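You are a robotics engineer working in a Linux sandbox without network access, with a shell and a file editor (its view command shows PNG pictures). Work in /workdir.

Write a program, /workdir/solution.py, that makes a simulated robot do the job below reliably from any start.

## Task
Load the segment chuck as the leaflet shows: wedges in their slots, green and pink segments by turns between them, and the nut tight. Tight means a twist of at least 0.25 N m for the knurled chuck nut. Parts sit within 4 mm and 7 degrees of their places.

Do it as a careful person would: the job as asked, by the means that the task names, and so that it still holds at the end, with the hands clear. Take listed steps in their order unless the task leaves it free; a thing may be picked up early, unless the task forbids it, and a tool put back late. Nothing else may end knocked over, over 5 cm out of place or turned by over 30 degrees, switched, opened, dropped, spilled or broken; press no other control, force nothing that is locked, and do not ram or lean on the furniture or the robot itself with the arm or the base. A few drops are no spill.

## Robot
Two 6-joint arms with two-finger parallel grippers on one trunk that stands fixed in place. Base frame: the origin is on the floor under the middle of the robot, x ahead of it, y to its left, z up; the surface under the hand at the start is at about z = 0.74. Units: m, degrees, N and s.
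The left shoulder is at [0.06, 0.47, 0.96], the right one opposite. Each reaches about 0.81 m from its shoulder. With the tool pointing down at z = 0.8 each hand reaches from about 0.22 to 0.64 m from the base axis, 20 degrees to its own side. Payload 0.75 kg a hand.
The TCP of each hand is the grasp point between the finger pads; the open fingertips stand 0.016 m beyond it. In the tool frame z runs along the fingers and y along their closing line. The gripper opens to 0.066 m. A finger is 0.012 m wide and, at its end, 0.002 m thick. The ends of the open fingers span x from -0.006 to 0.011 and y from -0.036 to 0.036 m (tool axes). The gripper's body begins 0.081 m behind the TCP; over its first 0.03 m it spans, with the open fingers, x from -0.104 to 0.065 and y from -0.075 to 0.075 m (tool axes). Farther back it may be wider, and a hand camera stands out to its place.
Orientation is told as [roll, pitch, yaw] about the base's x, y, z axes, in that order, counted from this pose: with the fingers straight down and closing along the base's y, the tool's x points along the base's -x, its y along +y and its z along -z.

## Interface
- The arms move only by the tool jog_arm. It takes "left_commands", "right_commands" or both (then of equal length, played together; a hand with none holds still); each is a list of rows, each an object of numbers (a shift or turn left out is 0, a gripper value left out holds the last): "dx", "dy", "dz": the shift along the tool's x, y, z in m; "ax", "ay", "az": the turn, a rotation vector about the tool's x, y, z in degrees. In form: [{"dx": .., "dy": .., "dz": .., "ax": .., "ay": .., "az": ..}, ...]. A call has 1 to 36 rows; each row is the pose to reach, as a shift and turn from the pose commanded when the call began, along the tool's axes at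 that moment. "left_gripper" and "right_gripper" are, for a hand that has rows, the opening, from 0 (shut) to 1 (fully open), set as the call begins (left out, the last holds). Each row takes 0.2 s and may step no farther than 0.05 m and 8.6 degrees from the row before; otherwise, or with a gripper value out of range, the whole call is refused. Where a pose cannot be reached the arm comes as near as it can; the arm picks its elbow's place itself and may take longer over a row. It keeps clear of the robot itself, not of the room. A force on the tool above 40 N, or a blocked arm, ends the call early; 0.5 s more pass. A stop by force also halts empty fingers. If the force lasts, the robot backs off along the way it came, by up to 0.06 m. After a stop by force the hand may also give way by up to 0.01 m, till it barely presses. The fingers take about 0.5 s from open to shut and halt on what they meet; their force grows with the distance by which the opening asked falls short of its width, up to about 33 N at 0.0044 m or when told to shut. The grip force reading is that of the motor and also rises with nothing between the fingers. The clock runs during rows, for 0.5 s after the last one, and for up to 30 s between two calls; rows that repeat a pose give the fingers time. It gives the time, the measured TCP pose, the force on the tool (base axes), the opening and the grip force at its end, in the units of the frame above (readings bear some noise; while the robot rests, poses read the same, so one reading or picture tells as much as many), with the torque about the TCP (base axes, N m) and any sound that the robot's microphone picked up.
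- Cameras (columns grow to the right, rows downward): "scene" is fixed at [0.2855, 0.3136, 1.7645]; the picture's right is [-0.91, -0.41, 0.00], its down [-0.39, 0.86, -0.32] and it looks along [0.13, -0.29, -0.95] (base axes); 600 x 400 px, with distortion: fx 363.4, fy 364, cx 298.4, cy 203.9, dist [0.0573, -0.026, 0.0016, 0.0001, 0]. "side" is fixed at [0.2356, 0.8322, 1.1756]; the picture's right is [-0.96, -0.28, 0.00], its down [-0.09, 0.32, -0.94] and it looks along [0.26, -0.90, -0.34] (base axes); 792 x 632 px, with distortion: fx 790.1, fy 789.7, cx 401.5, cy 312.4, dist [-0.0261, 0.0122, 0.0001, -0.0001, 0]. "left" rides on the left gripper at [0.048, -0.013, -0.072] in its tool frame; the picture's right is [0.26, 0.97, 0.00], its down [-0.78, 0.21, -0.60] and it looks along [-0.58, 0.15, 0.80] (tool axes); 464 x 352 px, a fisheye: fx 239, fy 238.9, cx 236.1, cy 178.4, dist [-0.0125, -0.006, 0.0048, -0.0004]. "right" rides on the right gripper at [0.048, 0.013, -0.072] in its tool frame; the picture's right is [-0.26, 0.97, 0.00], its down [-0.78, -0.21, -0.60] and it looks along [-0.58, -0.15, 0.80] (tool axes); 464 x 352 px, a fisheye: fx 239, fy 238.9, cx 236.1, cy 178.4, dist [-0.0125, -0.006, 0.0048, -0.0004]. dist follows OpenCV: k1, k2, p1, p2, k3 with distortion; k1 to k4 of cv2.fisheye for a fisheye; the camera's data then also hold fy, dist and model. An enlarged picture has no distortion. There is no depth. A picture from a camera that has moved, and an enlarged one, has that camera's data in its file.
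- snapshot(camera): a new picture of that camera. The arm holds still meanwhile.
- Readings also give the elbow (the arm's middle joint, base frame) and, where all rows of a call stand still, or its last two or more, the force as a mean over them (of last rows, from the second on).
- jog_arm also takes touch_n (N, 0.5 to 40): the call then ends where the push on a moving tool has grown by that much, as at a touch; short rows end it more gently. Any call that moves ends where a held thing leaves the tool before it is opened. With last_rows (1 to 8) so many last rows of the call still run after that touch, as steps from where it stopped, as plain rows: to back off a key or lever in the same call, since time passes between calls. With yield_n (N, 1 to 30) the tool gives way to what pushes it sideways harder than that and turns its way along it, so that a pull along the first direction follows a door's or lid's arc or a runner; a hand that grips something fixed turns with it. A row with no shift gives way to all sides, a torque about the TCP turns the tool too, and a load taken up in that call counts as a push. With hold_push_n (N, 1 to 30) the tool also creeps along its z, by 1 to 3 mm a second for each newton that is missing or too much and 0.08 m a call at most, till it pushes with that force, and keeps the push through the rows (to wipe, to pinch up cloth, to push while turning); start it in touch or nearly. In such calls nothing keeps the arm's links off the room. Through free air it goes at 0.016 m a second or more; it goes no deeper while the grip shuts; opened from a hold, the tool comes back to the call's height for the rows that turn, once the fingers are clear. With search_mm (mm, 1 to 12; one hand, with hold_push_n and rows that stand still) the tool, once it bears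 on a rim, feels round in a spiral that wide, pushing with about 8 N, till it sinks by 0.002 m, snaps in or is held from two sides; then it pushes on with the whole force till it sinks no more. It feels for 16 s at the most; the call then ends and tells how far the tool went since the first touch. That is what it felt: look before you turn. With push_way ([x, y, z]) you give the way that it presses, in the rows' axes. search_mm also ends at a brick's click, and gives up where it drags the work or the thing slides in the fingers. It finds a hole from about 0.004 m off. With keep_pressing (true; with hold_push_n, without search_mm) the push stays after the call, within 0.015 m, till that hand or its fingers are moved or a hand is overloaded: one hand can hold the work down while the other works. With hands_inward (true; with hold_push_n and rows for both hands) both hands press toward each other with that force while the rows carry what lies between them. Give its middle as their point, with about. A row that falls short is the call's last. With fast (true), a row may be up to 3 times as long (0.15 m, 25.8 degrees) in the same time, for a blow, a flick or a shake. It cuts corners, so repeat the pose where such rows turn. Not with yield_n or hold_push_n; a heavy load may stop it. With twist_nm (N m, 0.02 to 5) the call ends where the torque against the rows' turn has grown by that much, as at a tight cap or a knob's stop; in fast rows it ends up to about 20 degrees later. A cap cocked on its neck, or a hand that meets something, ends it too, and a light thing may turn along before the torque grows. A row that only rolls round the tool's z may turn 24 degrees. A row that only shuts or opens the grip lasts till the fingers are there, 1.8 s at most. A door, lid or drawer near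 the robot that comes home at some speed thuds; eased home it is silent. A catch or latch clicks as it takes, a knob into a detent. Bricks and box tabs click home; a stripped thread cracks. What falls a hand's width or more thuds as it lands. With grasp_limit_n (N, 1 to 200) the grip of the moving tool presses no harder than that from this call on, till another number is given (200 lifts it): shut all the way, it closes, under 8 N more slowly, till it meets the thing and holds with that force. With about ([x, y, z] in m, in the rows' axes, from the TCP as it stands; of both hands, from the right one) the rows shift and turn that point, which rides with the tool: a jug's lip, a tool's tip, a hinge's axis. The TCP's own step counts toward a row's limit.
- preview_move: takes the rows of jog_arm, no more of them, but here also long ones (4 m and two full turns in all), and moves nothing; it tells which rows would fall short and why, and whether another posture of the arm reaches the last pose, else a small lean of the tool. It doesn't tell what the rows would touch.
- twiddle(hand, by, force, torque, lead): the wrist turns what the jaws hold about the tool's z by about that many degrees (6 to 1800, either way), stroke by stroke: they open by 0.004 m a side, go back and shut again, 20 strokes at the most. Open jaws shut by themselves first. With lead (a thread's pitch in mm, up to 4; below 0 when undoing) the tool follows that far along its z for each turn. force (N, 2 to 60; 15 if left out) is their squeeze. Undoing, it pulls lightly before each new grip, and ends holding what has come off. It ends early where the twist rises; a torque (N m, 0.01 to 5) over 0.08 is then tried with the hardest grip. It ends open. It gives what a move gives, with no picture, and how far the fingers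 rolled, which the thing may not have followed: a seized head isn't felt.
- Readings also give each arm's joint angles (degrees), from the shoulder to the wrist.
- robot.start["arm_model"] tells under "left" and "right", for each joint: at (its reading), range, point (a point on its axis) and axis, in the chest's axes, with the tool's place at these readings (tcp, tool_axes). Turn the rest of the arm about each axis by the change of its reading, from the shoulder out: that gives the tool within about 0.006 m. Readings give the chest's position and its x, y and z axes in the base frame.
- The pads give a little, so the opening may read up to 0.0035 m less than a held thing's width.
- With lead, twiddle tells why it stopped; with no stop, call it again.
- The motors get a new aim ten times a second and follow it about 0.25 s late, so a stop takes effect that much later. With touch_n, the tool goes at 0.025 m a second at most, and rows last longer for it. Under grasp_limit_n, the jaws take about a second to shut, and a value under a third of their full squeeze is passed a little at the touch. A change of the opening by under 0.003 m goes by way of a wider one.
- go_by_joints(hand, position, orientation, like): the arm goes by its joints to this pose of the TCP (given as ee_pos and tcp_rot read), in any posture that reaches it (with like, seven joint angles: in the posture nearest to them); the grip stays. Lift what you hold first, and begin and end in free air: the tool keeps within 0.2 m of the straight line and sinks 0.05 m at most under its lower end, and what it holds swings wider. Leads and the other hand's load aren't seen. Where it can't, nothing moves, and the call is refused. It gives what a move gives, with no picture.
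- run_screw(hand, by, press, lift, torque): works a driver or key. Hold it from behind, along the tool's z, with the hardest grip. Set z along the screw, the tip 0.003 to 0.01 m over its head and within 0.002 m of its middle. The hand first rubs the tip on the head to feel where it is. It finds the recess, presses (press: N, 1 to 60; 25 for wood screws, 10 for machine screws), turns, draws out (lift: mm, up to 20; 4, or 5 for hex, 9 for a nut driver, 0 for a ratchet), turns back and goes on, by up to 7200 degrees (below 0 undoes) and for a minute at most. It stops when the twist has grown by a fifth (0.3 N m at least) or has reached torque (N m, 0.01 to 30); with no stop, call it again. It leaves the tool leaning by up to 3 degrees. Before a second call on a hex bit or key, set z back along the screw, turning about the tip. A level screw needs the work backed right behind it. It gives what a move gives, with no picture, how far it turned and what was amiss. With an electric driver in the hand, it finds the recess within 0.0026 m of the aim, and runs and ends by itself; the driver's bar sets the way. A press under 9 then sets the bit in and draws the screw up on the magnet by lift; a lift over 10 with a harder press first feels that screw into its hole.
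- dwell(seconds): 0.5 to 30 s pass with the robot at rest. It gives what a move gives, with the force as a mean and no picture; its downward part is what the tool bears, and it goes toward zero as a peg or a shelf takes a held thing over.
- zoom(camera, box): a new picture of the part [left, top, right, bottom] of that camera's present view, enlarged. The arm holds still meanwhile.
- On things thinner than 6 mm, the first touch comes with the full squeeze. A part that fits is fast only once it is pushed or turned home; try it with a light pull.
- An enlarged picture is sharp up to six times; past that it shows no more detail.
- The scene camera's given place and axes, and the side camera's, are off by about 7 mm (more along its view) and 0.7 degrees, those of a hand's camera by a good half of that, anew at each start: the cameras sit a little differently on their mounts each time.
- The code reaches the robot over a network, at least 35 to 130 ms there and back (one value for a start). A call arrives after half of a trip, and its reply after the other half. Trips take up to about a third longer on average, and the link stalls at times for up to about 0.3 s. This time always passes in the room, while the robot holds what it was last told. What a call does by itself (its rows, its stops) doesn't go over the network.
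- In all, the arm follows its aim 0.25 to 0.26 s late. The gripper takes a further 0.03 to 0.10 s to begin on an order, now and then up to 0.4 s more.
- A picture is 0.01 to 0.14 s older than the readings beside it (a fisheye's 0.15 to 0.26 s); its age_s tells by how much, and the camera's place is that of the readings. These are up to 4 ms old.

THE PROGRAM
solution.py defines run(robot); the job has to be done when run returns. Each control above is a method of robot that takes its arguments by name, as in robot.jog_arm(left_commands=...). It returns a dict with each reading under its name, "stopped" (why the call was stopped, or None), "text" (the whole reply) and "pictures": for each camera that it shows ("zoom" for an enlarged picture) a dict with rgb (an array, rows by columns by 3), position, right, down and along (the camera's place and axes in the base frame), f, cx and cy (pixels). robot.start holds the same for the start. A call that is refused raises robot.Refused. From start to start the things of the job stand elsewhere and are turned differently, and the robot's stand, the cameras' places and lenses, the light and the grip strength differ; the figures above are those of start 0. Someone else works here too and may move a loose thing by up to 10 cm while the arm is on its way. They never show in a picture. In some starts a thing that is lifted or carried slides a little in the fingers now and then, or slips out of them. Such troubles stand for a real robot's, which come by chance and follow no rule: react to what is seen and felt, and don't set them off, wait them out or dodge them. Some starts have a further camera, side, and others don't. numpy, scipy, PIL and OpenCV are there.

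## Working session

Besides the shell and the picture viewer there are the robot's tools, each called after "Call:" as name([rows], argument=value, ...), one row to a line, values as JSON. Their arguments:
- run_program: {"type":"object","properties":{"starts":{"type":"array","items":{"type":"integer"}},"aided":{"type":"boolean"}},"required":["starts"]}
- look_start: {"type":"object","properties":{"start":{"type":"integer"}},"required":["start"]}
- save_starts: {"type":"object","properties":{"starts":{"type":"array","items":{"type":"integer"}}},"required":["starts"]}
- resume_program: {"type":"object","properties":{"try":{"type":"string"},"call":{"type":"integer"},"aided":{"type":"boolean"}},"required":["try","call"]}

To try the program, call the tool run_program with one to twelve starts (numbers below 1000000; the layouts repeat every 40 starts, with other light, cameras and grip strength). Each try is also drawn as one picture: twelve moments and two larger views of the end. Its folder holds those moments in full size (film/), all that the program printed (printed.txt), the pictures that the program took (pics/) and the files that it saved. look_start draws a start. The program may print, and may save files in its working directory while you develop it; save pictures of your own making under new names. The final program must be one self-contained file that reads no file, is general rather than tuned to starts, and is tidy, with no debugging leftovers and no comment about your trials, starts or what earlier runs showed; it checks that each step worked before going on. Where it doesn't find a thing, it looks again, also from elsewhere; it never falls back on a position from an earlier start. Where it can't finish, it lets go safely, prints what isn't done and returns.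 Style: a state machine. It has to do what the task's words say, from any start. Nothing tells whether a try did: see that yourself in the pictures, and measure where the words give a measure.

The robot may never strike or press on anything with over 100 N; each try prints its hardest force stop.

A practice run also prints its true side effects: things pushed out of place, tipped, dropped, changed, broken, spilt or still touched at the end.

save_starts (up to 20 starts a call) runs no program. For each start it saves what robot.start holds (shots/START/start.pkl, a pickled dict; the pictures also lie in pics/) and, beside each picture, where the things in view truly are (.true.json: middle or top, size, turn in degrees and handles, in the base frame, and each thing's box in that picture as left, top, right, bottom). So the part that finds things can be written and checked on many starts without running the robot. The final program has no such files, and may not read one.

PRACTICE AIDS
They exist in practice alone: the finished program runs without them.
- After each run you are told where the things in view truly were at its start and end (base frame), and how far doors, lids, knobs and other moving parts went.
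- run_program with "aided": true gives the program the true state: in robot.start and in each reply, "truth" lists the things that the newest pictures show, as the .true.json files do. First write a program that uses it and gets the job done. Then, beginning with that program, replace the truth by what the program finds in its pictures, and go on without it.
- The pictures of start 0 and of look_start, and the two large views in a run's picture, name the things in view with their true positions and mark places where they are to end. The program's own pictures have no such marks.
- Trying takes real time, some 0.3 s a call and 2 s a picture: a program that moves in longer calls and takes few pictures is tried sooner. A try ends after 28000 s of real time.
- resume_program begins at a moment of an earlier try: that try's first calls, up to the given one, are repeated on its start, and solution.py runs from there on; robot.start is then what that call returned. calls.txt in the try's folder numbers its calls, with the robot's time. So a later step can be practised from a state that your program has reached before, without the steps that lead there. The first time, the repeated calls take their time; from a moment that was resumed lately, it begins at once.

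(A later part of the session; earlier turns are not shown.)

```bash
cd /workdir && ls -la . src dev runs && wc -l src/*.py && df -h . | tail -1
```

```text
.:
total 84
drwxr-xr-x  9 agent agent  4096 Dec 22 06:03 .
drwxr-xr-x 22 root  root   4096 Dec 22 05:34 ..
drwxr-xr-x  2 agent agent  4096 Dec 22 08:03 dev
drwxr-xr-x  2 agent agent  4096 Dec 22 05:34 pics
drwxr-xr-x 16 agent agent  4096 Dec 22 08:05 runs
drwxr-xr-x 42 agent agent  4096 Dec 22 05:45 shots
-rw-r--r--  1 agent agent 34823 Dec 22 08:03 solution.py
drwxr-xr-x  2 agent agent  4096 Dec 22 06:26 src
drwxr-xr-x  3 agent agent  4096 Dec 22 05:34 start0
-rw-r--r--  1 agent agent  1153 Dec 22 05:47 survey.py
-rw-r--r--  1 agent agent   820 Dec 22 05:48 survey2.py
drwxr-xr-x  2 agent agent  4096 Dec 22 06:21 tmp

dev:
total 92
drwxr-xr-x 2 agent agent 4096 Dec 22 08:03 .
drwxr-xr-x 9 agent agent 4096 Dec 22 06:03 ..
-rw-r--r-- 1 agent agent 2106 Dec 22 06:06 armdata.py
-rw-r--r-- 1 agent agent 2376 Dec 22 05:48 base0.py
-rw-r--r-- 1 agent agent  349 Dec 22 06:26 build.py
-rw-r--r-- 1 agent agent 1156 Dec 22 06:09 cams.py
-rw-r--r-- 1 agent agent 1517 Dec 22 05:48 e1.py
-rw-r--r-- 1 agent agent  868 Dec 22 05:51 e2.py
-rw-r--r-- 1 agent agent 1987 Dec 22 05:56 e3.py
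-rw-r--r-- 1 agent agent 1221 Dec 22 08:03 e4.py
-rw-r--r-- 1 agent agent 2817 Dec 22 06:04 finger.py
-rw-r--r-- 1 agent agent 5417 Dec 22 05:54 geo.py
-rw-r--r-- 1 agent agent 4101 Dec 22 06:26 hooks.py
-rw-r--r-- 1 agent agent 1154 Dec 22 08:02 joints.py
-rw-r--r-- 1 agent agent 1251 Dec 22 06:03 ld.py
-rw-r--r-- 1 agent agent  615 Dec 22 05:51 mont.py
-rw-r--r-- 1 agent agent 1767 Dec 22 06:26 simplan.py
-rw-r--r-- 1 agent agent  631 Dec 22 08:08 t.py
-rw-r--r-- 1 agent agent  806 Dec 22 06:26 truth_survey.py
-rw-r--r-- 1 agent agent 4389 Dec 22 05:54 v0.py

runs:
total 64
drwxr-xr-x 16 agent agent 4096 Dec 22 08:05 .
drwxr-xr-x  9 agent agent 4096 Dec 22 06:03 ..
drwxr-xr-x  4 agent agent 4096 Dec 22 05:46 003_start0
drwxr-xr-x  4 agent agent 4096 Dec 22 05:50 004_start17
drwxr-xr-x  4 agent agent 4096 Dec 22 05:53 005_start1
drwxr-xr-x  4 agent agent 4096 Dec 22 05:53 005_start10
drwxr-xr-x  3 agent agent 4096 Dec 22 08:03 006_start16
drwxr-xr-x  3 agent agent 4096 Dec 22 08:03 006_start24
drwxr-xr-x  3 agent agent 4096 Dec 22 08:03 006_start28
drwxr-xr-x  3 agent agent 4096 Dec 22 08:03 006_start6
drwxr-xr-x  4 agent agent 4096 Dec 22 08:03 007_start40
drwxr-xr-x  4 agent agent 4096 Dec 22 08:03 007_start41
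drwxr-xr-x  4 agent agent 4096 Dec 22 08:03 007_start53
drwxr-xr-x  4 agent agent 4096 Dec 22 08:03 007_start63
drwxr-xr-x  4 agent agent 4096 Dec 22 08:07 008_start41
drwxr-xr-x  4 agent agent 4096 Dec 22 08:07 008_start53

src:
total 92
drwxr-xr-x 2 agent agent  4096 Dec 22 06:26 .
drwxr-xr-x 9 agent agent  4096 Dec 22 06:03 ..
-rw-r--r-- 1 agent agent  1661 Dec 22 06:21 a_geom.py
-rw-r--r-- 1 agent agent 10033 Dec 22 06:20 b_shapes.py
-rw-r--r-- 1 agent agent 10821 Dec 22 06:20 c_view.py
-rw-r--r-- 1 agent agent  2856 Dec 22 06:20 d_kin.py
-rw-r--r-- 1 agent agent  8231 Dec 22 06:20 e_arm.py
-rw-r--r-- 1 agent agent  4895 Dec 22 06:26 f_bench.py
-rw-r--r-- 1 agent agent  3284 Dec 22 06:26 g_look.py
-rw-r--r-- 1 agent agent 12756 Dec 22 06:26 h_plan.py
-rw-r--r-- 1 agent agent  9518 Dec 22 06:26 k_job.py
   86 src/a_geom.py
  220 src/b_shapes.py
  210 src/c_view.py
   55 src/d_kin.py
  174 src/e_arm.py
  111 src/f_bench.py
   63 src/g_look.py
  259 src/h_plan.py
  234 src/k_job.py
 1412 total
/dev/vda        252G  2.4G   79G   3% /
```

```bash
cd /workdir && cat src/a_geom.py src/b_shapes.py src/c_view.py src/d_kin.py
```

```text
import itertools
from collections import namedtuple
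from functools import cached_property, lru_cache

import cv2
import numpy as np
from scipy.optimize import linear_sum_assignment
from scipy.spatial.transform import Rotation

MM = 1e-3
DEG = np.pi / 180
UP = np.array([0.0, 0.0, 1.0])
TABLE_Z = 0.74


# ---------------------------------------------------------------- poses

def rot(vector):
    return cv2.Rodrigues(np.asarray(vector, float))[0]


def rot_vector(R):
    return Rotation.from_matrix(R).as_rotvec()


def pose(p=(0, 0, 0), R=None):
    T = np.eye(4)
    T[:3, 3] = p
    if R is not None:
        T[:3, :3] = R
    return T


def flat_pose(x, y, yaw=0.0, z=TABLE_Z):
    return pose((x, y, z), rot(UP * yaw))


def inverse(T):
    return np.linalg.inv(T)


def apply(T, points):
    return np.asarray(points) @ T[:3, :3].T + T[:3, 3]


def shifted(T, shift):
    T = T.copy()
    T[..., :3, 3] += shift
    return T


def nudged(T, step):
    """T after a shift and a turn (six numbers) along its own axes."""
    return T @ pose(step[:3], rot(step[3:]))


def difference(A, B):
    """The step along A's axes that leads from A to B."""
    D = inverse(A) @ B
    return np.r_[D[:3, 3], rot_vector(D[:3, :3])]


def blend(A, B, share):
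    return nudged(A, difference(A, B) * share)


def yaw_of(T):
    return np.arctan2(T[1, 0], T[0, 0])


def norm(v):
    return np.linalg.norm(v, axis=-1)


def unit(v):
    return v / np.maximum(norm(v), 1e-12)[..., None]


def wrap(angle, period=2 * np.pi):
    return (angle + period / 2) % period - period / 2


def heading(angle):
    return np.stack([np.cos(angle), np.sin(angle), 0 * angle], -1)


# ---------------------------------------------------------------- shapes

class Shape:
    """A thing's visible edges and the convex solids that it is made of, in its own frame."""

    def __init__(self, spacing):
        self.spacing = spacing
        self.edges = np.zeros((0, 14))   # point, direction, two face normals, chamfer, rounded
        self.cylinders = []              # radius, bottom, top
        self.solids = []                 # face normals, face offsets, corners
        self.basin = None                # inner radius, height of a rim round a hollow

    def add_edge(self, a, b, face_a, face_b, chamfer=0.0, rounded=False):
        count = max(1, round(norm(b - a) / self.spacing))
        points = a + np.outer((np.arange(count) + 0.5) / count, b - a)
        rest = np.r_[unit(b - a), face_a, face_b, chamfer, rounded]
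        self.edges = np.r_[self.edges, np.c_[points, np.tile(rest, (count, 1))]]

    def add_circle(self, radius, z, flat, side, chamfer=0.0):
        """flat is +1 for a top edge, 0 for a foot; side is +1 for an outer wall, -1 for a bore."""
        count = max(20, round(2 * np.pi * radius / self.spacing))
        angles = np.arange(count) * 2 * np.pi / count
        out = heading(angles)
        face = np.tile(UP * flat, (count, 1)) if flat else out * side
        self.edges = np.r_[self.edges, np.c_[out * radius + UP * z, heading(angles + np.pi / 2), face,
                                             out * side, np.full(count, chamfer), np.zeros(count)]]

    def add_solid(self, low, high):
        """The solid between two level polygons that run anticlockwise; gives its side normals."""
        sides = unit(np.cross(np.roll(low, -1, 0) - low, high - low))
        normals = np.r_[sides, [UP, -UP]]
        offsets = np.r_[(sides * low).sum(1), high[0, 2], -low[0, 2]]
        self.solids.append((normals, offsets, np.r_[low, high]))
        return sides

    def add_prism(self, outline, bottom, top, chamfer=0.0, sides=None, floor=False):
        low, high = (np.c_[outline, np.full(len(outline), z)] for z in (bottom, top))
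        normals = self.add_solid(low, high)
        for i in range(len(low)) if sides is None else sides:
            j = (i + 1) % len(low)
            self.add_edge(high[i], high[j], UP, normals[i], chamfer)
            self.add_edge(low[i], low[j], normals[i] if floor else -UP, normals[i], 0 if floor else chamfer)
            if not floor:
                rounded = normals[i - 1] @ normals[i] > 0.9
                self.add_edge(low[i], high[i], normals[i - 1], normals[i], 0 if rounded else chamfer, rounded)

    def add_cylinder(self, radius, bottom, top, chamfer, solid=True):
        self.add_circle(radius, top, 1, 1, chamfer)
        self.add_circle(radius, bottom, 0, 1)
        self.cylinders.append((radius, bottom, top - chamfer))
        if solid:
            ring = heading(np.arange(20) * np.pi / 10) * radius
            self.add_solid(ring + UP * bottom, ring + UP * top)

    @cached_property
    def corners(self):
        ring = heading(np.arange(36) * 10 * DEG) * CHUCK_RADIUS
        rim = [ring, ring + UP * RIM_TOP] if self.basin else []
        return np.concatenate([solid[2] for solid in self.solids] + rim)

    @cached_property
    def middle(self):
        return (self.corners.min(0) + self.corners.max(0)) / 2

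    @cached_property
    def radius(self):
        return norm(self.corners - self.middle).max()

    def facing_edges(self, eye):
        """Points, directions and, on the outline, outward normals of the edges that face the eye."""
        E = self.edges
        points, along, a, b, chamfer = E[:, :3], E[:, 3:6], E[:, 6:9], E[:, 9:12], E[:, 12:13]
        sight = unit(eye - points)
        sees_a, sees_b = (a * sight).sum(1) > 0, (b * sight).sum(1) > 0
        outline = sees_a ^ sees_b
        keep = np.where(E[:, 13] > 0, outline, sees_a | sees_b)
        out = unit(np.cross(along, sight))
        out *= np.sign((out * (a + b)).sum(1))[:, None]
        share = np.where(outline, (out * (a - b)).sum(1) > 0, 0.5)[:, None]
        points = points - chamfer * (share * b + (1 - share) * a)
        found = [np.c_[points, along, out * (outline | ((a * b).sum(1) > 0.999))[:, None]][keep]]
        for radius, bottom, top in self.cylinders:
            if norm(eye[:2]) > radius:
                for sign in (-1, 1):
                    side = heading(np.arctan2(eye[1], eye[0]) + sign * np.arccos(radius / norm(eye[:2])))
                    zs = np.arange(bottom + self.spacing / 2, top, self.spacing)
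                    found.append(np.c_[side * radius + np.outer(zs, UP), np.tile(np.r_[UP, side], (len(zs), 1))])
        found = np.concatenate(found)
        return found[:, :3], found[:, 3:6], found[:, 6:]

    def hides(self, points, eye, margin):
        """Which points the shape, grown by the margin, hides from the eye."""
        sight = unit(eye - points)
        reach = norm(eye - points)
        start = points + sight * 1.5 * MM
        hidden = np.zeros(len(points), bool)
        for normals, offsets, _ in self.solids:
            slope = sight @ normals.T
            t = (offsets + margin - start @ normals.T) / np.where(abs(slope) < 1e-9, 1e-9, slope)
            hidden |= np.where(slope < 0, t, 0).max(1) < np.minimum(np.where(slope >= 0, t, 9).min(1), reach)
        if self.basin:
            inner, top = self.basin
            rise = np.maximum(sight[:, 2], 1e-6)
            at_top = norm((start + sight * ((top - start[:, 2]) / rise)[:, None])[:, :2])
            inside = norm(points[:, :2]) < inner + MM
            beyond = norm(points[:, :2]) > CHUCK_RADIUS + MM
            hidden |= (points[:, 2] < top - 3 * MM) & np.where(inside, at_top > inner + MM,
                                                               beyond & (at_top < CHUCK_RADIUS))
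        return hidden

    def distance(self, points):
        """A lower bound of each point's distance from the shape; below zero inside it."""
        gaps = [(points @ normals.T - offsets).max(1) for normals, offsets, _ in self.solids]
        if self.basin:
            inner, top = self.basin
            radius = norm(points[:, :2])
            gaps.append(np.max([inner - radius, radius - CHUCK_RADIUS, points[:, 2] - top], 0))
            gaps.append(np.maximum(radius - CHUCK_RADIUS, points[:, 2] - FLOOR))
        return np.min(gaps, 0)


FINGERTIP = 0.016
CHUCK_RADIUS = 0.100
FLOOR, STAR_TOP, RIM_TOP, STUD_TOP = 0.0163, 0.0283, 0.038, 0.094
HEIGHT = {"chuck": STUD_TOP, "wedge": 0.030, "green": 0.085, "pink": 0.085,
          "plate": 0.026, "collar": 0.009, "nut": 0.019}


def chuck_shape():
    shape = Shape(3.5 * MM)
    shape.add_cylinder(CHUCK_RADIUS, MM, RIM_TOP, 2 * MM, solid=False)
    shape.add_circle(0.092, RIM_TOP, 1, -1, 1.6 * MM)
    shape.add_circle(0.092, FLOOR, 0, -1)
    shape.basin = (0.092, RIM_TOP)
    hub = []
    for k in range(6):
        this, following = (rot(UP * n * np.pi / 3)[:2, :2] for n in (k, k + 1))
        land = [this @ (0.0377, 0.0077), this @ (0.0668, 0.0115),
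                following @ (0.0668, -0.0115), following @ (0.0377, -0.0077)]
        shape.add_prism(land, FLOOR, STAR_TOP, sides=range(3), floor=True)
        hub += [this @ (0.0377, -0.0077), land[0]]
    shape.add_prism(hub, FLOOR, STAR_TOP, sides=range(0, 12, 2), floor=True)
    shape.add_cylinder(0.0059, STAR_TOP, STUD_TOP, MM)
    return shape


def wedge_shape():
    shape = Shape(2.5 * MM)
    shape.add_prism([(-0.0255, -0.0065), (0.0255, -0.0133), (0.0255, 0.0133), (-0.0255, 0.0065)],
                    0, HEIGHT["wedge"], 0.4 * MM)
    return shape


def segment_shape():
    shape = Shape(3 * MM)
    angles = np.linspace(-1, 1, 9) * np.arcsin(0.032 / 0.088)
    arc = heading(angles)[:, :2] * 0.088 + (0.0131 - 0.088, 0)
    shape.add_prism([(-0.0131, -0.0237), *arc, (-0.0131, 0.0237)], 0, HEIGHT["green"], 0.5 * MM)
    return shape


def ring_shape(steps, bore, spacing):
    shape = Shape(spacing)
    for radius, bottom, top in steps:
        shape.add_cylinder(radius, bottom, top, 0.8 * MM)
    shape.add_circle(bore, steps[-1][2], 1, -1, 0.8 * MM)
    return shape


def finger_outline(side, rise):
    """A finger's section so far behind its tip; side is the sign of its y, and y = 0 is the pad."""
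    near, far = 0.0079 + 0.211 * rise, -0.0022 - 0.33 * rise
    low, high = sorted((side * (0.0003 + 0.09 * rise), side * (0.0019 + 0.407 * rise)))
    return np.array([(x, y, FINGERTIP - rise) for x, y in ((far, low), (near, low), (near, high), (far, high))])


def finger_shape(side):
    shape = Shape(1.5 * MM)
    tip, middle = finger_outline(side, 0.0), finger_outline(side, 0.04)
    normals = shape.add_solid(finger_outline(side, 0.055), tip)
    for i in range(4):
        shape.add_edge(tip[i], tip[(i + 1) % 4], UP, normals[i], rounded=True)
        shape.add_edge(tip[i], middle[i], normals[i - 1], normals[i], rounded=True)
    root = finger_outline(side, 0.06) + np.outer((-1, 1, 1, -1), (0.007, 0, 0)) + UP * 0.014
    shape.add_solid(root - UP * 0.05, root)
    return shape


SHAPES = {
    "chuck": chuck_shape(), "wedge": wedge_shape(), "green": segment_shape(), "pink": segment_shape(),
    "plate": ring_shape([(0.056, 0.0004, 0.008), (0.019, 0.008, 0.026)], 0.0063, 3 * MM),
    "collar": ring_shape([(0.015, 0.0004, 0.009)], 0.0064, 1.5 * MM),
    "nut": ring_shape([(0.0212, 0.006, 0.019)], 0.0061, 2 * MM),
}
FINGERS = {side: finger_shape(side) for side in (-1, 1)}


class Body:
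    """A shape at a pose."""

    def __init__(self, kind, T, shape=None):
        self.kind = kind
        self.T = T
        self.shape = shape or SHAPES[kind]

    @property
    def middle(self):
        return apply(self.T, self.shape.middle)

    def at(self, T):
        return Body(self.kind, T, self.shape)

    def distance(self, points):
        return self.shape.distance(apply(inverse(self.T), points))


def finger_bodies(tool, gap):
    return [Body("finger", tool @ pose((0, side * gap / 2, 0)), FINGERS[side]) for side in (-1, 1)]


# ---------------------------------------------------------------- pictures and pose fitting

class View:
    """One picture, its lens, the camera's pose as told, and the bodies that ride with the camera."""

    def __init__(self, picture, riders=()):
        self.riders = list(riders)
        self.rgb = np.ascontiguousarray(picture["rgb"])
        self.focus = np.array([picture["f"], picture.get("fy", picture["f"])])
        self.centre = np.array([picture["cx"], picture["cy"]])
        self.model = picture.get("model")
        self.k = picture.get("dist")
        self.size = np.array(self.rgb.shape[1::-1])
        u, _, vt = np.linalg.svd(np.array([picture["right"], picture["down"], picture["along"]]).T)
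        self.told = pose(picture["position"], u @ vt)
        self.tones = cv2.GaussianBlur(np.sqrt(self.rgb.astype(np.float32) + 8), (0, 0), 0.6)

    def project(self, X):
        k = self.k
        if self.model == "fisheye":
            radius = norm(X[..., :2]) + 1e-12
            angle = np.arctan2(radius, X[..., 2])
            a2 = np.minimum(angle * angle, 2.5)
            x = X[..., :2] * (angle * (1 + a2 * (k[0] + a2 * (k[1] + a2 * (k[2] + a2 * k[3])))) / radius)[..., None]
        else:
            x = X[..., :2] / np.maximum(X[..., 2:], 1e-3)
            if self.model:
                a, b = x[..., 0], x[..., 1]
                r2 = np.minimum(a * a + b * b, 1.5)
                x = x * (1 + r2 * (k[0] + r2 * (k[1] + r2 * k[4])))[..., None] + np.stack(
                    [2 * k[2] * a * b + k[3] * (r2 + 2 * a * a), k[2] * (r2 + 2 * b * b) + 2 * k[3] * a * b], -1)
        return x * self.focus + self.centre

    def rays(self, pixels):
        """Unit directions, in the camera's frame, of what these pixels show."""
        x = (pixels - self.centre) / self.focus
        for _ in range(6):
            if self.model == "fisheye":
                angle = norm(x)[..., None] + 1e-9
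                rays = np.concatenate([x * np.sin(angle) / angle, np.cos(angle)], -1)
            else:
                rays = unit(np.concatenate([x, np.ones_like(x[..., :1])], -1))
            x = x + (pixels - self.project(rays)) / self.focus
        return rays

    def on_plane(self, camera, pixels, z):
        rays = self.rays(pixels) @ camera[:3, :3].T
        return camera[:3, 3] + rays * ((z - camera[2, 3]) / np.minimum(rays[..., 2:], -1e-3))

    def shows(self, pixels, border=3):
        inside = ((pixels > border) & (pixels < self.size - 1 - border)).all(-1)
        if self.model == "fisheye":
            inside &= norm((pixels - self.centre) / self.focus) < 0.98
        return inside

    def edge_candidates(self, pixels, normals, reach):
        """Offsets along each normal, and strengths, of the strongest edges near each pixel."""
        offsets = np.arange(-reach - 1, reach + 1.1, 0.5)
        line = pixels[:, None] + offsets[None, :, None] * normals[:, None]
        aside = (normals[:, ::-1] * (-1, 1))[:, None]
        profile = sum(sample(self.tones, line + aside * n, cv2.INTER_CUBIC) for n in (-1.2, 0, 1.2)) / 3
        slope = norm(profile[:, 2:] - profile[:, :-2])
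        before, here, after = slope[:, :-2], slope[:, 1:-1], slope[:, 2:]
        strength = np.where((here > before) & (here >= after), here, 0)
        place = offsets[2:-2] + 0.25 * (before - after) / np.minimum(before - 2 * here + after, -1e-6)
        best = np.argsort(-strength, 1)[:, :4]
        strength = np.take_along_axis(strength, best, 1)
        return np.where(strength > 0, np.take_along_axis(place, best, 1), 0), strength


def sample(image, pixels, method=cv2.INTER_LINEAR):
    """Values of an image at a grid (rows, columns, 2) of pixels."""
    return cv2.remap(image, pixels.astype(np.float32), None, method, borderMode=cv2.BORDER_REPLICATE)


def unhidden(points, eye, bodies, own=None):
    """Which of these points (base frame) no body hides from the eye."""
    free = np.ones(len(points), bool)
    sight = unit(points - eye)
    for other in bodies:
        test = free & (norm(np.cross(sight, other.middle - eye)) < other.shape.radius + 2 * MM)
        if test.any():
            back = inverse(other.T)
            margin = -0.3 * MM if other is own else 1.2 * MM if other.kind == "finger" else 0.2 * MM
            free[test] = ~other.shape.hides(apply(back, points[test]), apply(back, eye), margin)
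    return free


def visible_edges(view, camera, body, bodies):
    points, along, out = body.shape.facing_edges(apply(inverse(body.T), camera[:3, 3]))
    keep = view.shows(view.project(apply(inverse(camera) @ body.T, points)))
    others = [b for b in bodies if b is not body and not (b.kind == body.kind == "finger")]
    others += [b.at(camera @ b.T) for b in view.riders]
    keep[keep] = unhidden(apply(body.T, points[keep]), camera[:3, 3], [body] + others, body)
    return points[keep], along[keep], out[keep]


def image_normals(view, X, along):
    pixels = view.project(X)
    return pixels, unit(view.project(X + along * 1e-4) - pixels)[:, ::-1] * (1, -1)


Fit = namedtuple("Fit", "camera bodies support counts covariance")
STEP_DOWN = (7, 5, 3.5, 2.5, 2.5)
EDGE_FLOOR, EDGE_FULL = 0.12, 0.8


def fit_edges(view, camera, camera_spread, bodies, spreads, blockers=(), reaches=STEP_DOWN, anchors=None):
    """Moves the camera and the bodies until their edges lie on the picture's.

    A spread is a matrix whose columns are the steps (see nudged) that count as one standard deviation
    from the anchor; the anchors are the camera's pose and the bodies' poses, the given ones by default.
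    """
    anchors = anchors or [camera] + [b.T for b in bodies]
    spreads = [camera_spread] + list(spreads)
    poses = [camera] + [b.T for b in bodies]
    ends = np.cumsum([0] + [s.shape[1] for s in spreads])
    blocks = [slice(a, b) for a, b in zip(ends, ends[1:])]
    x = np.concatenate([np.linalg.pinv(s) @ difference(a, T) for s, a, T in zip(spreads, anchors, poses)])
    for turn, reach in enumerate(reaches):
        placed = [b.at(T) for b, T in zip(bodies, poses[1:])]
        if turn in (0, len(reaches) - 2):
            edges = [visible_edges(view, poses[0], b, placed + list(blockers)) for b in placed]
        matches = {}
        for i, (points, along, _) in enumerate(edges):
            if len(points):
                T = inverse(poses[0]) @ poses[i + 1]
                pixels, normals = image_normals(view, apply(T, points), along @ T[:3, :3].T)
                matches[i] = (points, pixels, normals, *view.edge_candidates(pixels, normals, reach))
        support, counts = np.zeros(len(bodies)), np.zeros(len(bodies))
        for width in np.array([0.5, 0.4, 0.3]) * reach:
            H, g = np.eye(len(x)), -x.copy()
            for i, (points, pixels, normals, offsets, strength) in matches.items():
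                T = inverse(poses[0]) @ poses[i + 1]
                X = apply(T, points)
                now = view.project(X)
                slope = np.stack([((view.project(X + e * 1e-5) - now) * normals).sum(1) for e in np.eye(3)], 1) / 1e-5
                miss = offsets - ((now - pixels) * normals).sum(1)[:, None]
                trust = np.clip((strength - EDGE_FLOOR) / (EDGE_FULL - EDGE_FLOOR), 0, 1)
                trust *= 0.5 + 0.5 * strength / (strength.max(1, keepdims=True) + 1e-9)
                weight = trust * np.exp(-0.5 * (miss / width) ** 2)
                support[i], counts[i] = np.sqrt(weight.max(1)).mean(), len(points)
                weight /= weight.sum(1, keepdims=True) + 0.15
                weight /= 4 * (0.3 + (0.4 * width) ** 2 + (0.2 * MM * norm(slope)[:, None]) ** 2)
                local = slope @ T[:3, :3]
                J = np.zeros((len(points), len(x)))
                J[:, blocks[0]] = -np.c_[slope, np.cross(X, slope)] @ spreads[0]
                J[:, blocks[i + 1]] = np.c_[local, np.cross(points, local)] @ spreads[i + 1]
                H += J.T @ (J * weight.sum(1)[:, None])
                g += J.T @ (weight * miss).sum(1)
            step = np.linalg.solve(H, g)
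            x += step
            poses = [nudged(T, s @ step[block]) for T, s, block in zip(poses, spreads, blocks)]
    covariance = camera_spread @ np.linalg.inv(H)[blocks[0], blocks[0]] @ camera_spread.T
    return Fit(poses[0], [b.at(T) for b, T in zip(bodies, poses[1:])], support, counts, covariance)


def spread(shift, turn, about=(0, 0, 0)):
    """A spread of so much shift and so much turn (a number or one for each axis) about a point."""
    S = np.diag(np.r_[np.broadcast_to(shift, 3), np.broadcast_to(turn, 3)].astype(float))
    S[:3, 3:] = np.cross(about, S[3:, 3:].T).T
    return S[:, abs(S).sum(0) > 0]


FIXED = np.zeros((6, 0))


def search_shift(view, camera, bodies, blockers, shifts, blur, count=1):
    """The camera's poses, of those shifted by the given steps, at which the most edges agree."""
    points, along = [], []
    for body in bodies:
        p, t, _ = visible_edges(view, camera, body, list(bodies) + list(blockers))
        points.append(apply(inverse(camera) @ body.T, p))
        along.append(t @ (camera[:3, :3].T @ body.T[:3, :3]).T)
    points, along = np.concatenate(points), np.concatenate(along)
    if len(points) < 10:
        return [camera]
    stride = 1 + len(points) // 350
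    points, along = points[::stride], along[::stride]
    normals = image_normals(view, points, along)[1]
    gx, gy = (cv2.Sobel(view.tones, -1, *d, scale=1 / 8) for d in ((1, 0), (0, 1)))
    field = np.dstack([(gx * gx - gy * gy).sum(2), (2 * gx * gy).sum(2)])
    field /= (norm(field) + 0.05)[..., None]
    field = cv2.GaussianBlur(field, (0, 0), blur)
    wanted = np.c_[normals[:, 0] ** 2 - normals[:, 1] ** 2, 2 * normals[:, 0] * normals[:, 1]]
    pixels = view.project(points[None] - (shifts @ camera[:3, :3])[:, None])
    scores = ((sample(field, pixels) * wanted).sum(2) * view.shows(pixels)).sum(1)
    found = []
    for _ in range(count):
        best = shifts[scores.argmax()]
        found.append(shifted(camera, best))
        scores[norm(shifts - best) < 0.3 * norm(shifts).max()] = -np.inf
    return found


def grid(half_widths, steps):
    axes = [np.arange(-round(w / s), round(w / s) + 1) * s
            for w, s in zip(np.broadcast_to(half_widths, 3), np.broadcast_to(steps, 3))]
    return np.array(list(itertools.product(*axes)))


def find_mount(view, mount, gap):
    """The hand camera's true pose in the tool frame, from the outline of the fingers."""
    fingers = finger_bodies(np.eye(4), gap)
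    starts = search_shift(view, mount, fingers, [], grid(7 * MM, MM), 1.5, 3)
    fits = [fit_edges(view, start, spread(3 * MM, 0.2 * DEG), fingers, [FIXED] * 2, reaches=(5, 4, 3, 2.5, 2.5),
                      anchors=[mount] + [f.T for f in fingers]) for start in starts]
    return max(fits, key=lambda fit: fit.support.sum())


# ---------------------------------------------------------------- kinematics

class Chain:
    """An arm's six joints. Angles are in radians, signed so that both arms share one formula."""

    def __init__(self, model, chest):
        self.signs = np.where([1, 0, 0, 1, 0, 1], np.sign(model["axis"][0][2]), 1)
        points = np.array(model["point"]) + chest
        self.shoulder = points[1]
        upper = points[3] - points[1]
        self.upper = norm(upper)
        forward = np.cross(model["axis"][1], UP)
        self.bend = np.arctan2(upper @ forward, upper[2]) - model["at"][1] * DEG
        self.fore = norm(points[5] - points[3])
        self.hand = norm(np.array(model["tcp"]) + chest - points[5])
        self.limits = np.sort(np.delete(model["range"], 2, 0) * self.signs[:, None], 1) * DEG

    def forward(self, q, with_axes=False):
        y = np.array([0.0, 1.0, 0.0])
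        base = rot(UP * q[0])
        elbow = self.shoulder + base @ rot(y * (q[1] + self.bend)) @ UP * self.upper
        fore = base @ rot(y * (q[1] + q[2]))
        wrist = elbow + fore[:, 2] * self.fore
        rolled = fore @ rot(UP * q[3])
        R = rolled @ rot(y * q[4]) @ rot(UP * q[5])
        T = pose(wrist + R[:, 2] * self.hand, R)
        if not with_axes:
            return T
        axes = np.array([UP, base[:, 1], base[:, 1], fore[:, 2], rolled[:, 1], R[:, 2]])
        return T, axes, np.array([self.shoulder, self.shoulder, elbow, wrist, wrist, wrist])

    def jacobian(self, q):
        """The tool's step (see nudged) for each joint's turn."""
        T, axes, points = self.forward(q, True)
        return np.r_[T[:3, :3].T @ np.cross(axes, T[:3, 3] - points).T, T[:3, :3].T @ axes.T]

    def solve(self, T):
        """Joint angles for tool poses (..., 4, 4), elbow up, and the stretch that is left at the elbow (m)."""
        arm = T[..., :3, 3] - self.hand * T[..., :3, 2] - self.shoulder
        q0 = np.arctan2(arm[..., 1], arm[..., 0])
        length = norm(arm)
        slack = self.upper + self.fore - length
        length = np.minimum(length, self.upper + self.fore - 1e-5)
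        slope = np.arctan2(norm(arm[..., :2]), arm[..., 2])
        square = self.upper ** 2 - self.fore ** 2
        upper = slope - np.arccos(np.clip((length ** 2 + square) / (2 * length * self.upper), -1, 1))
        fore = slope + np.arccos(np.clip((length ** 2 - square) / (2 * length * self.fore), -1, 1))
        out = heading(q0)
        c, s = np.cos(fore)[..., None], np.sin(fore)[..., None]
        W = np.stack([c * out - s * UP, heading(q0 + np.pi / 2), s * out + c * UP], -2) @ T[..., :3, :3]
        q = np.stack([q0, upper - self.bend, fore - upper + self.bend, np.arctan2(W[..., 1, 2], W[..., 0, 2]),
                      np.arccos(np.clip(W[..., 2, 2], -1, 1)), np.arctan2(W[..., 2, 1], -W[..., 2, 0])], -1)
        return q, slack
```

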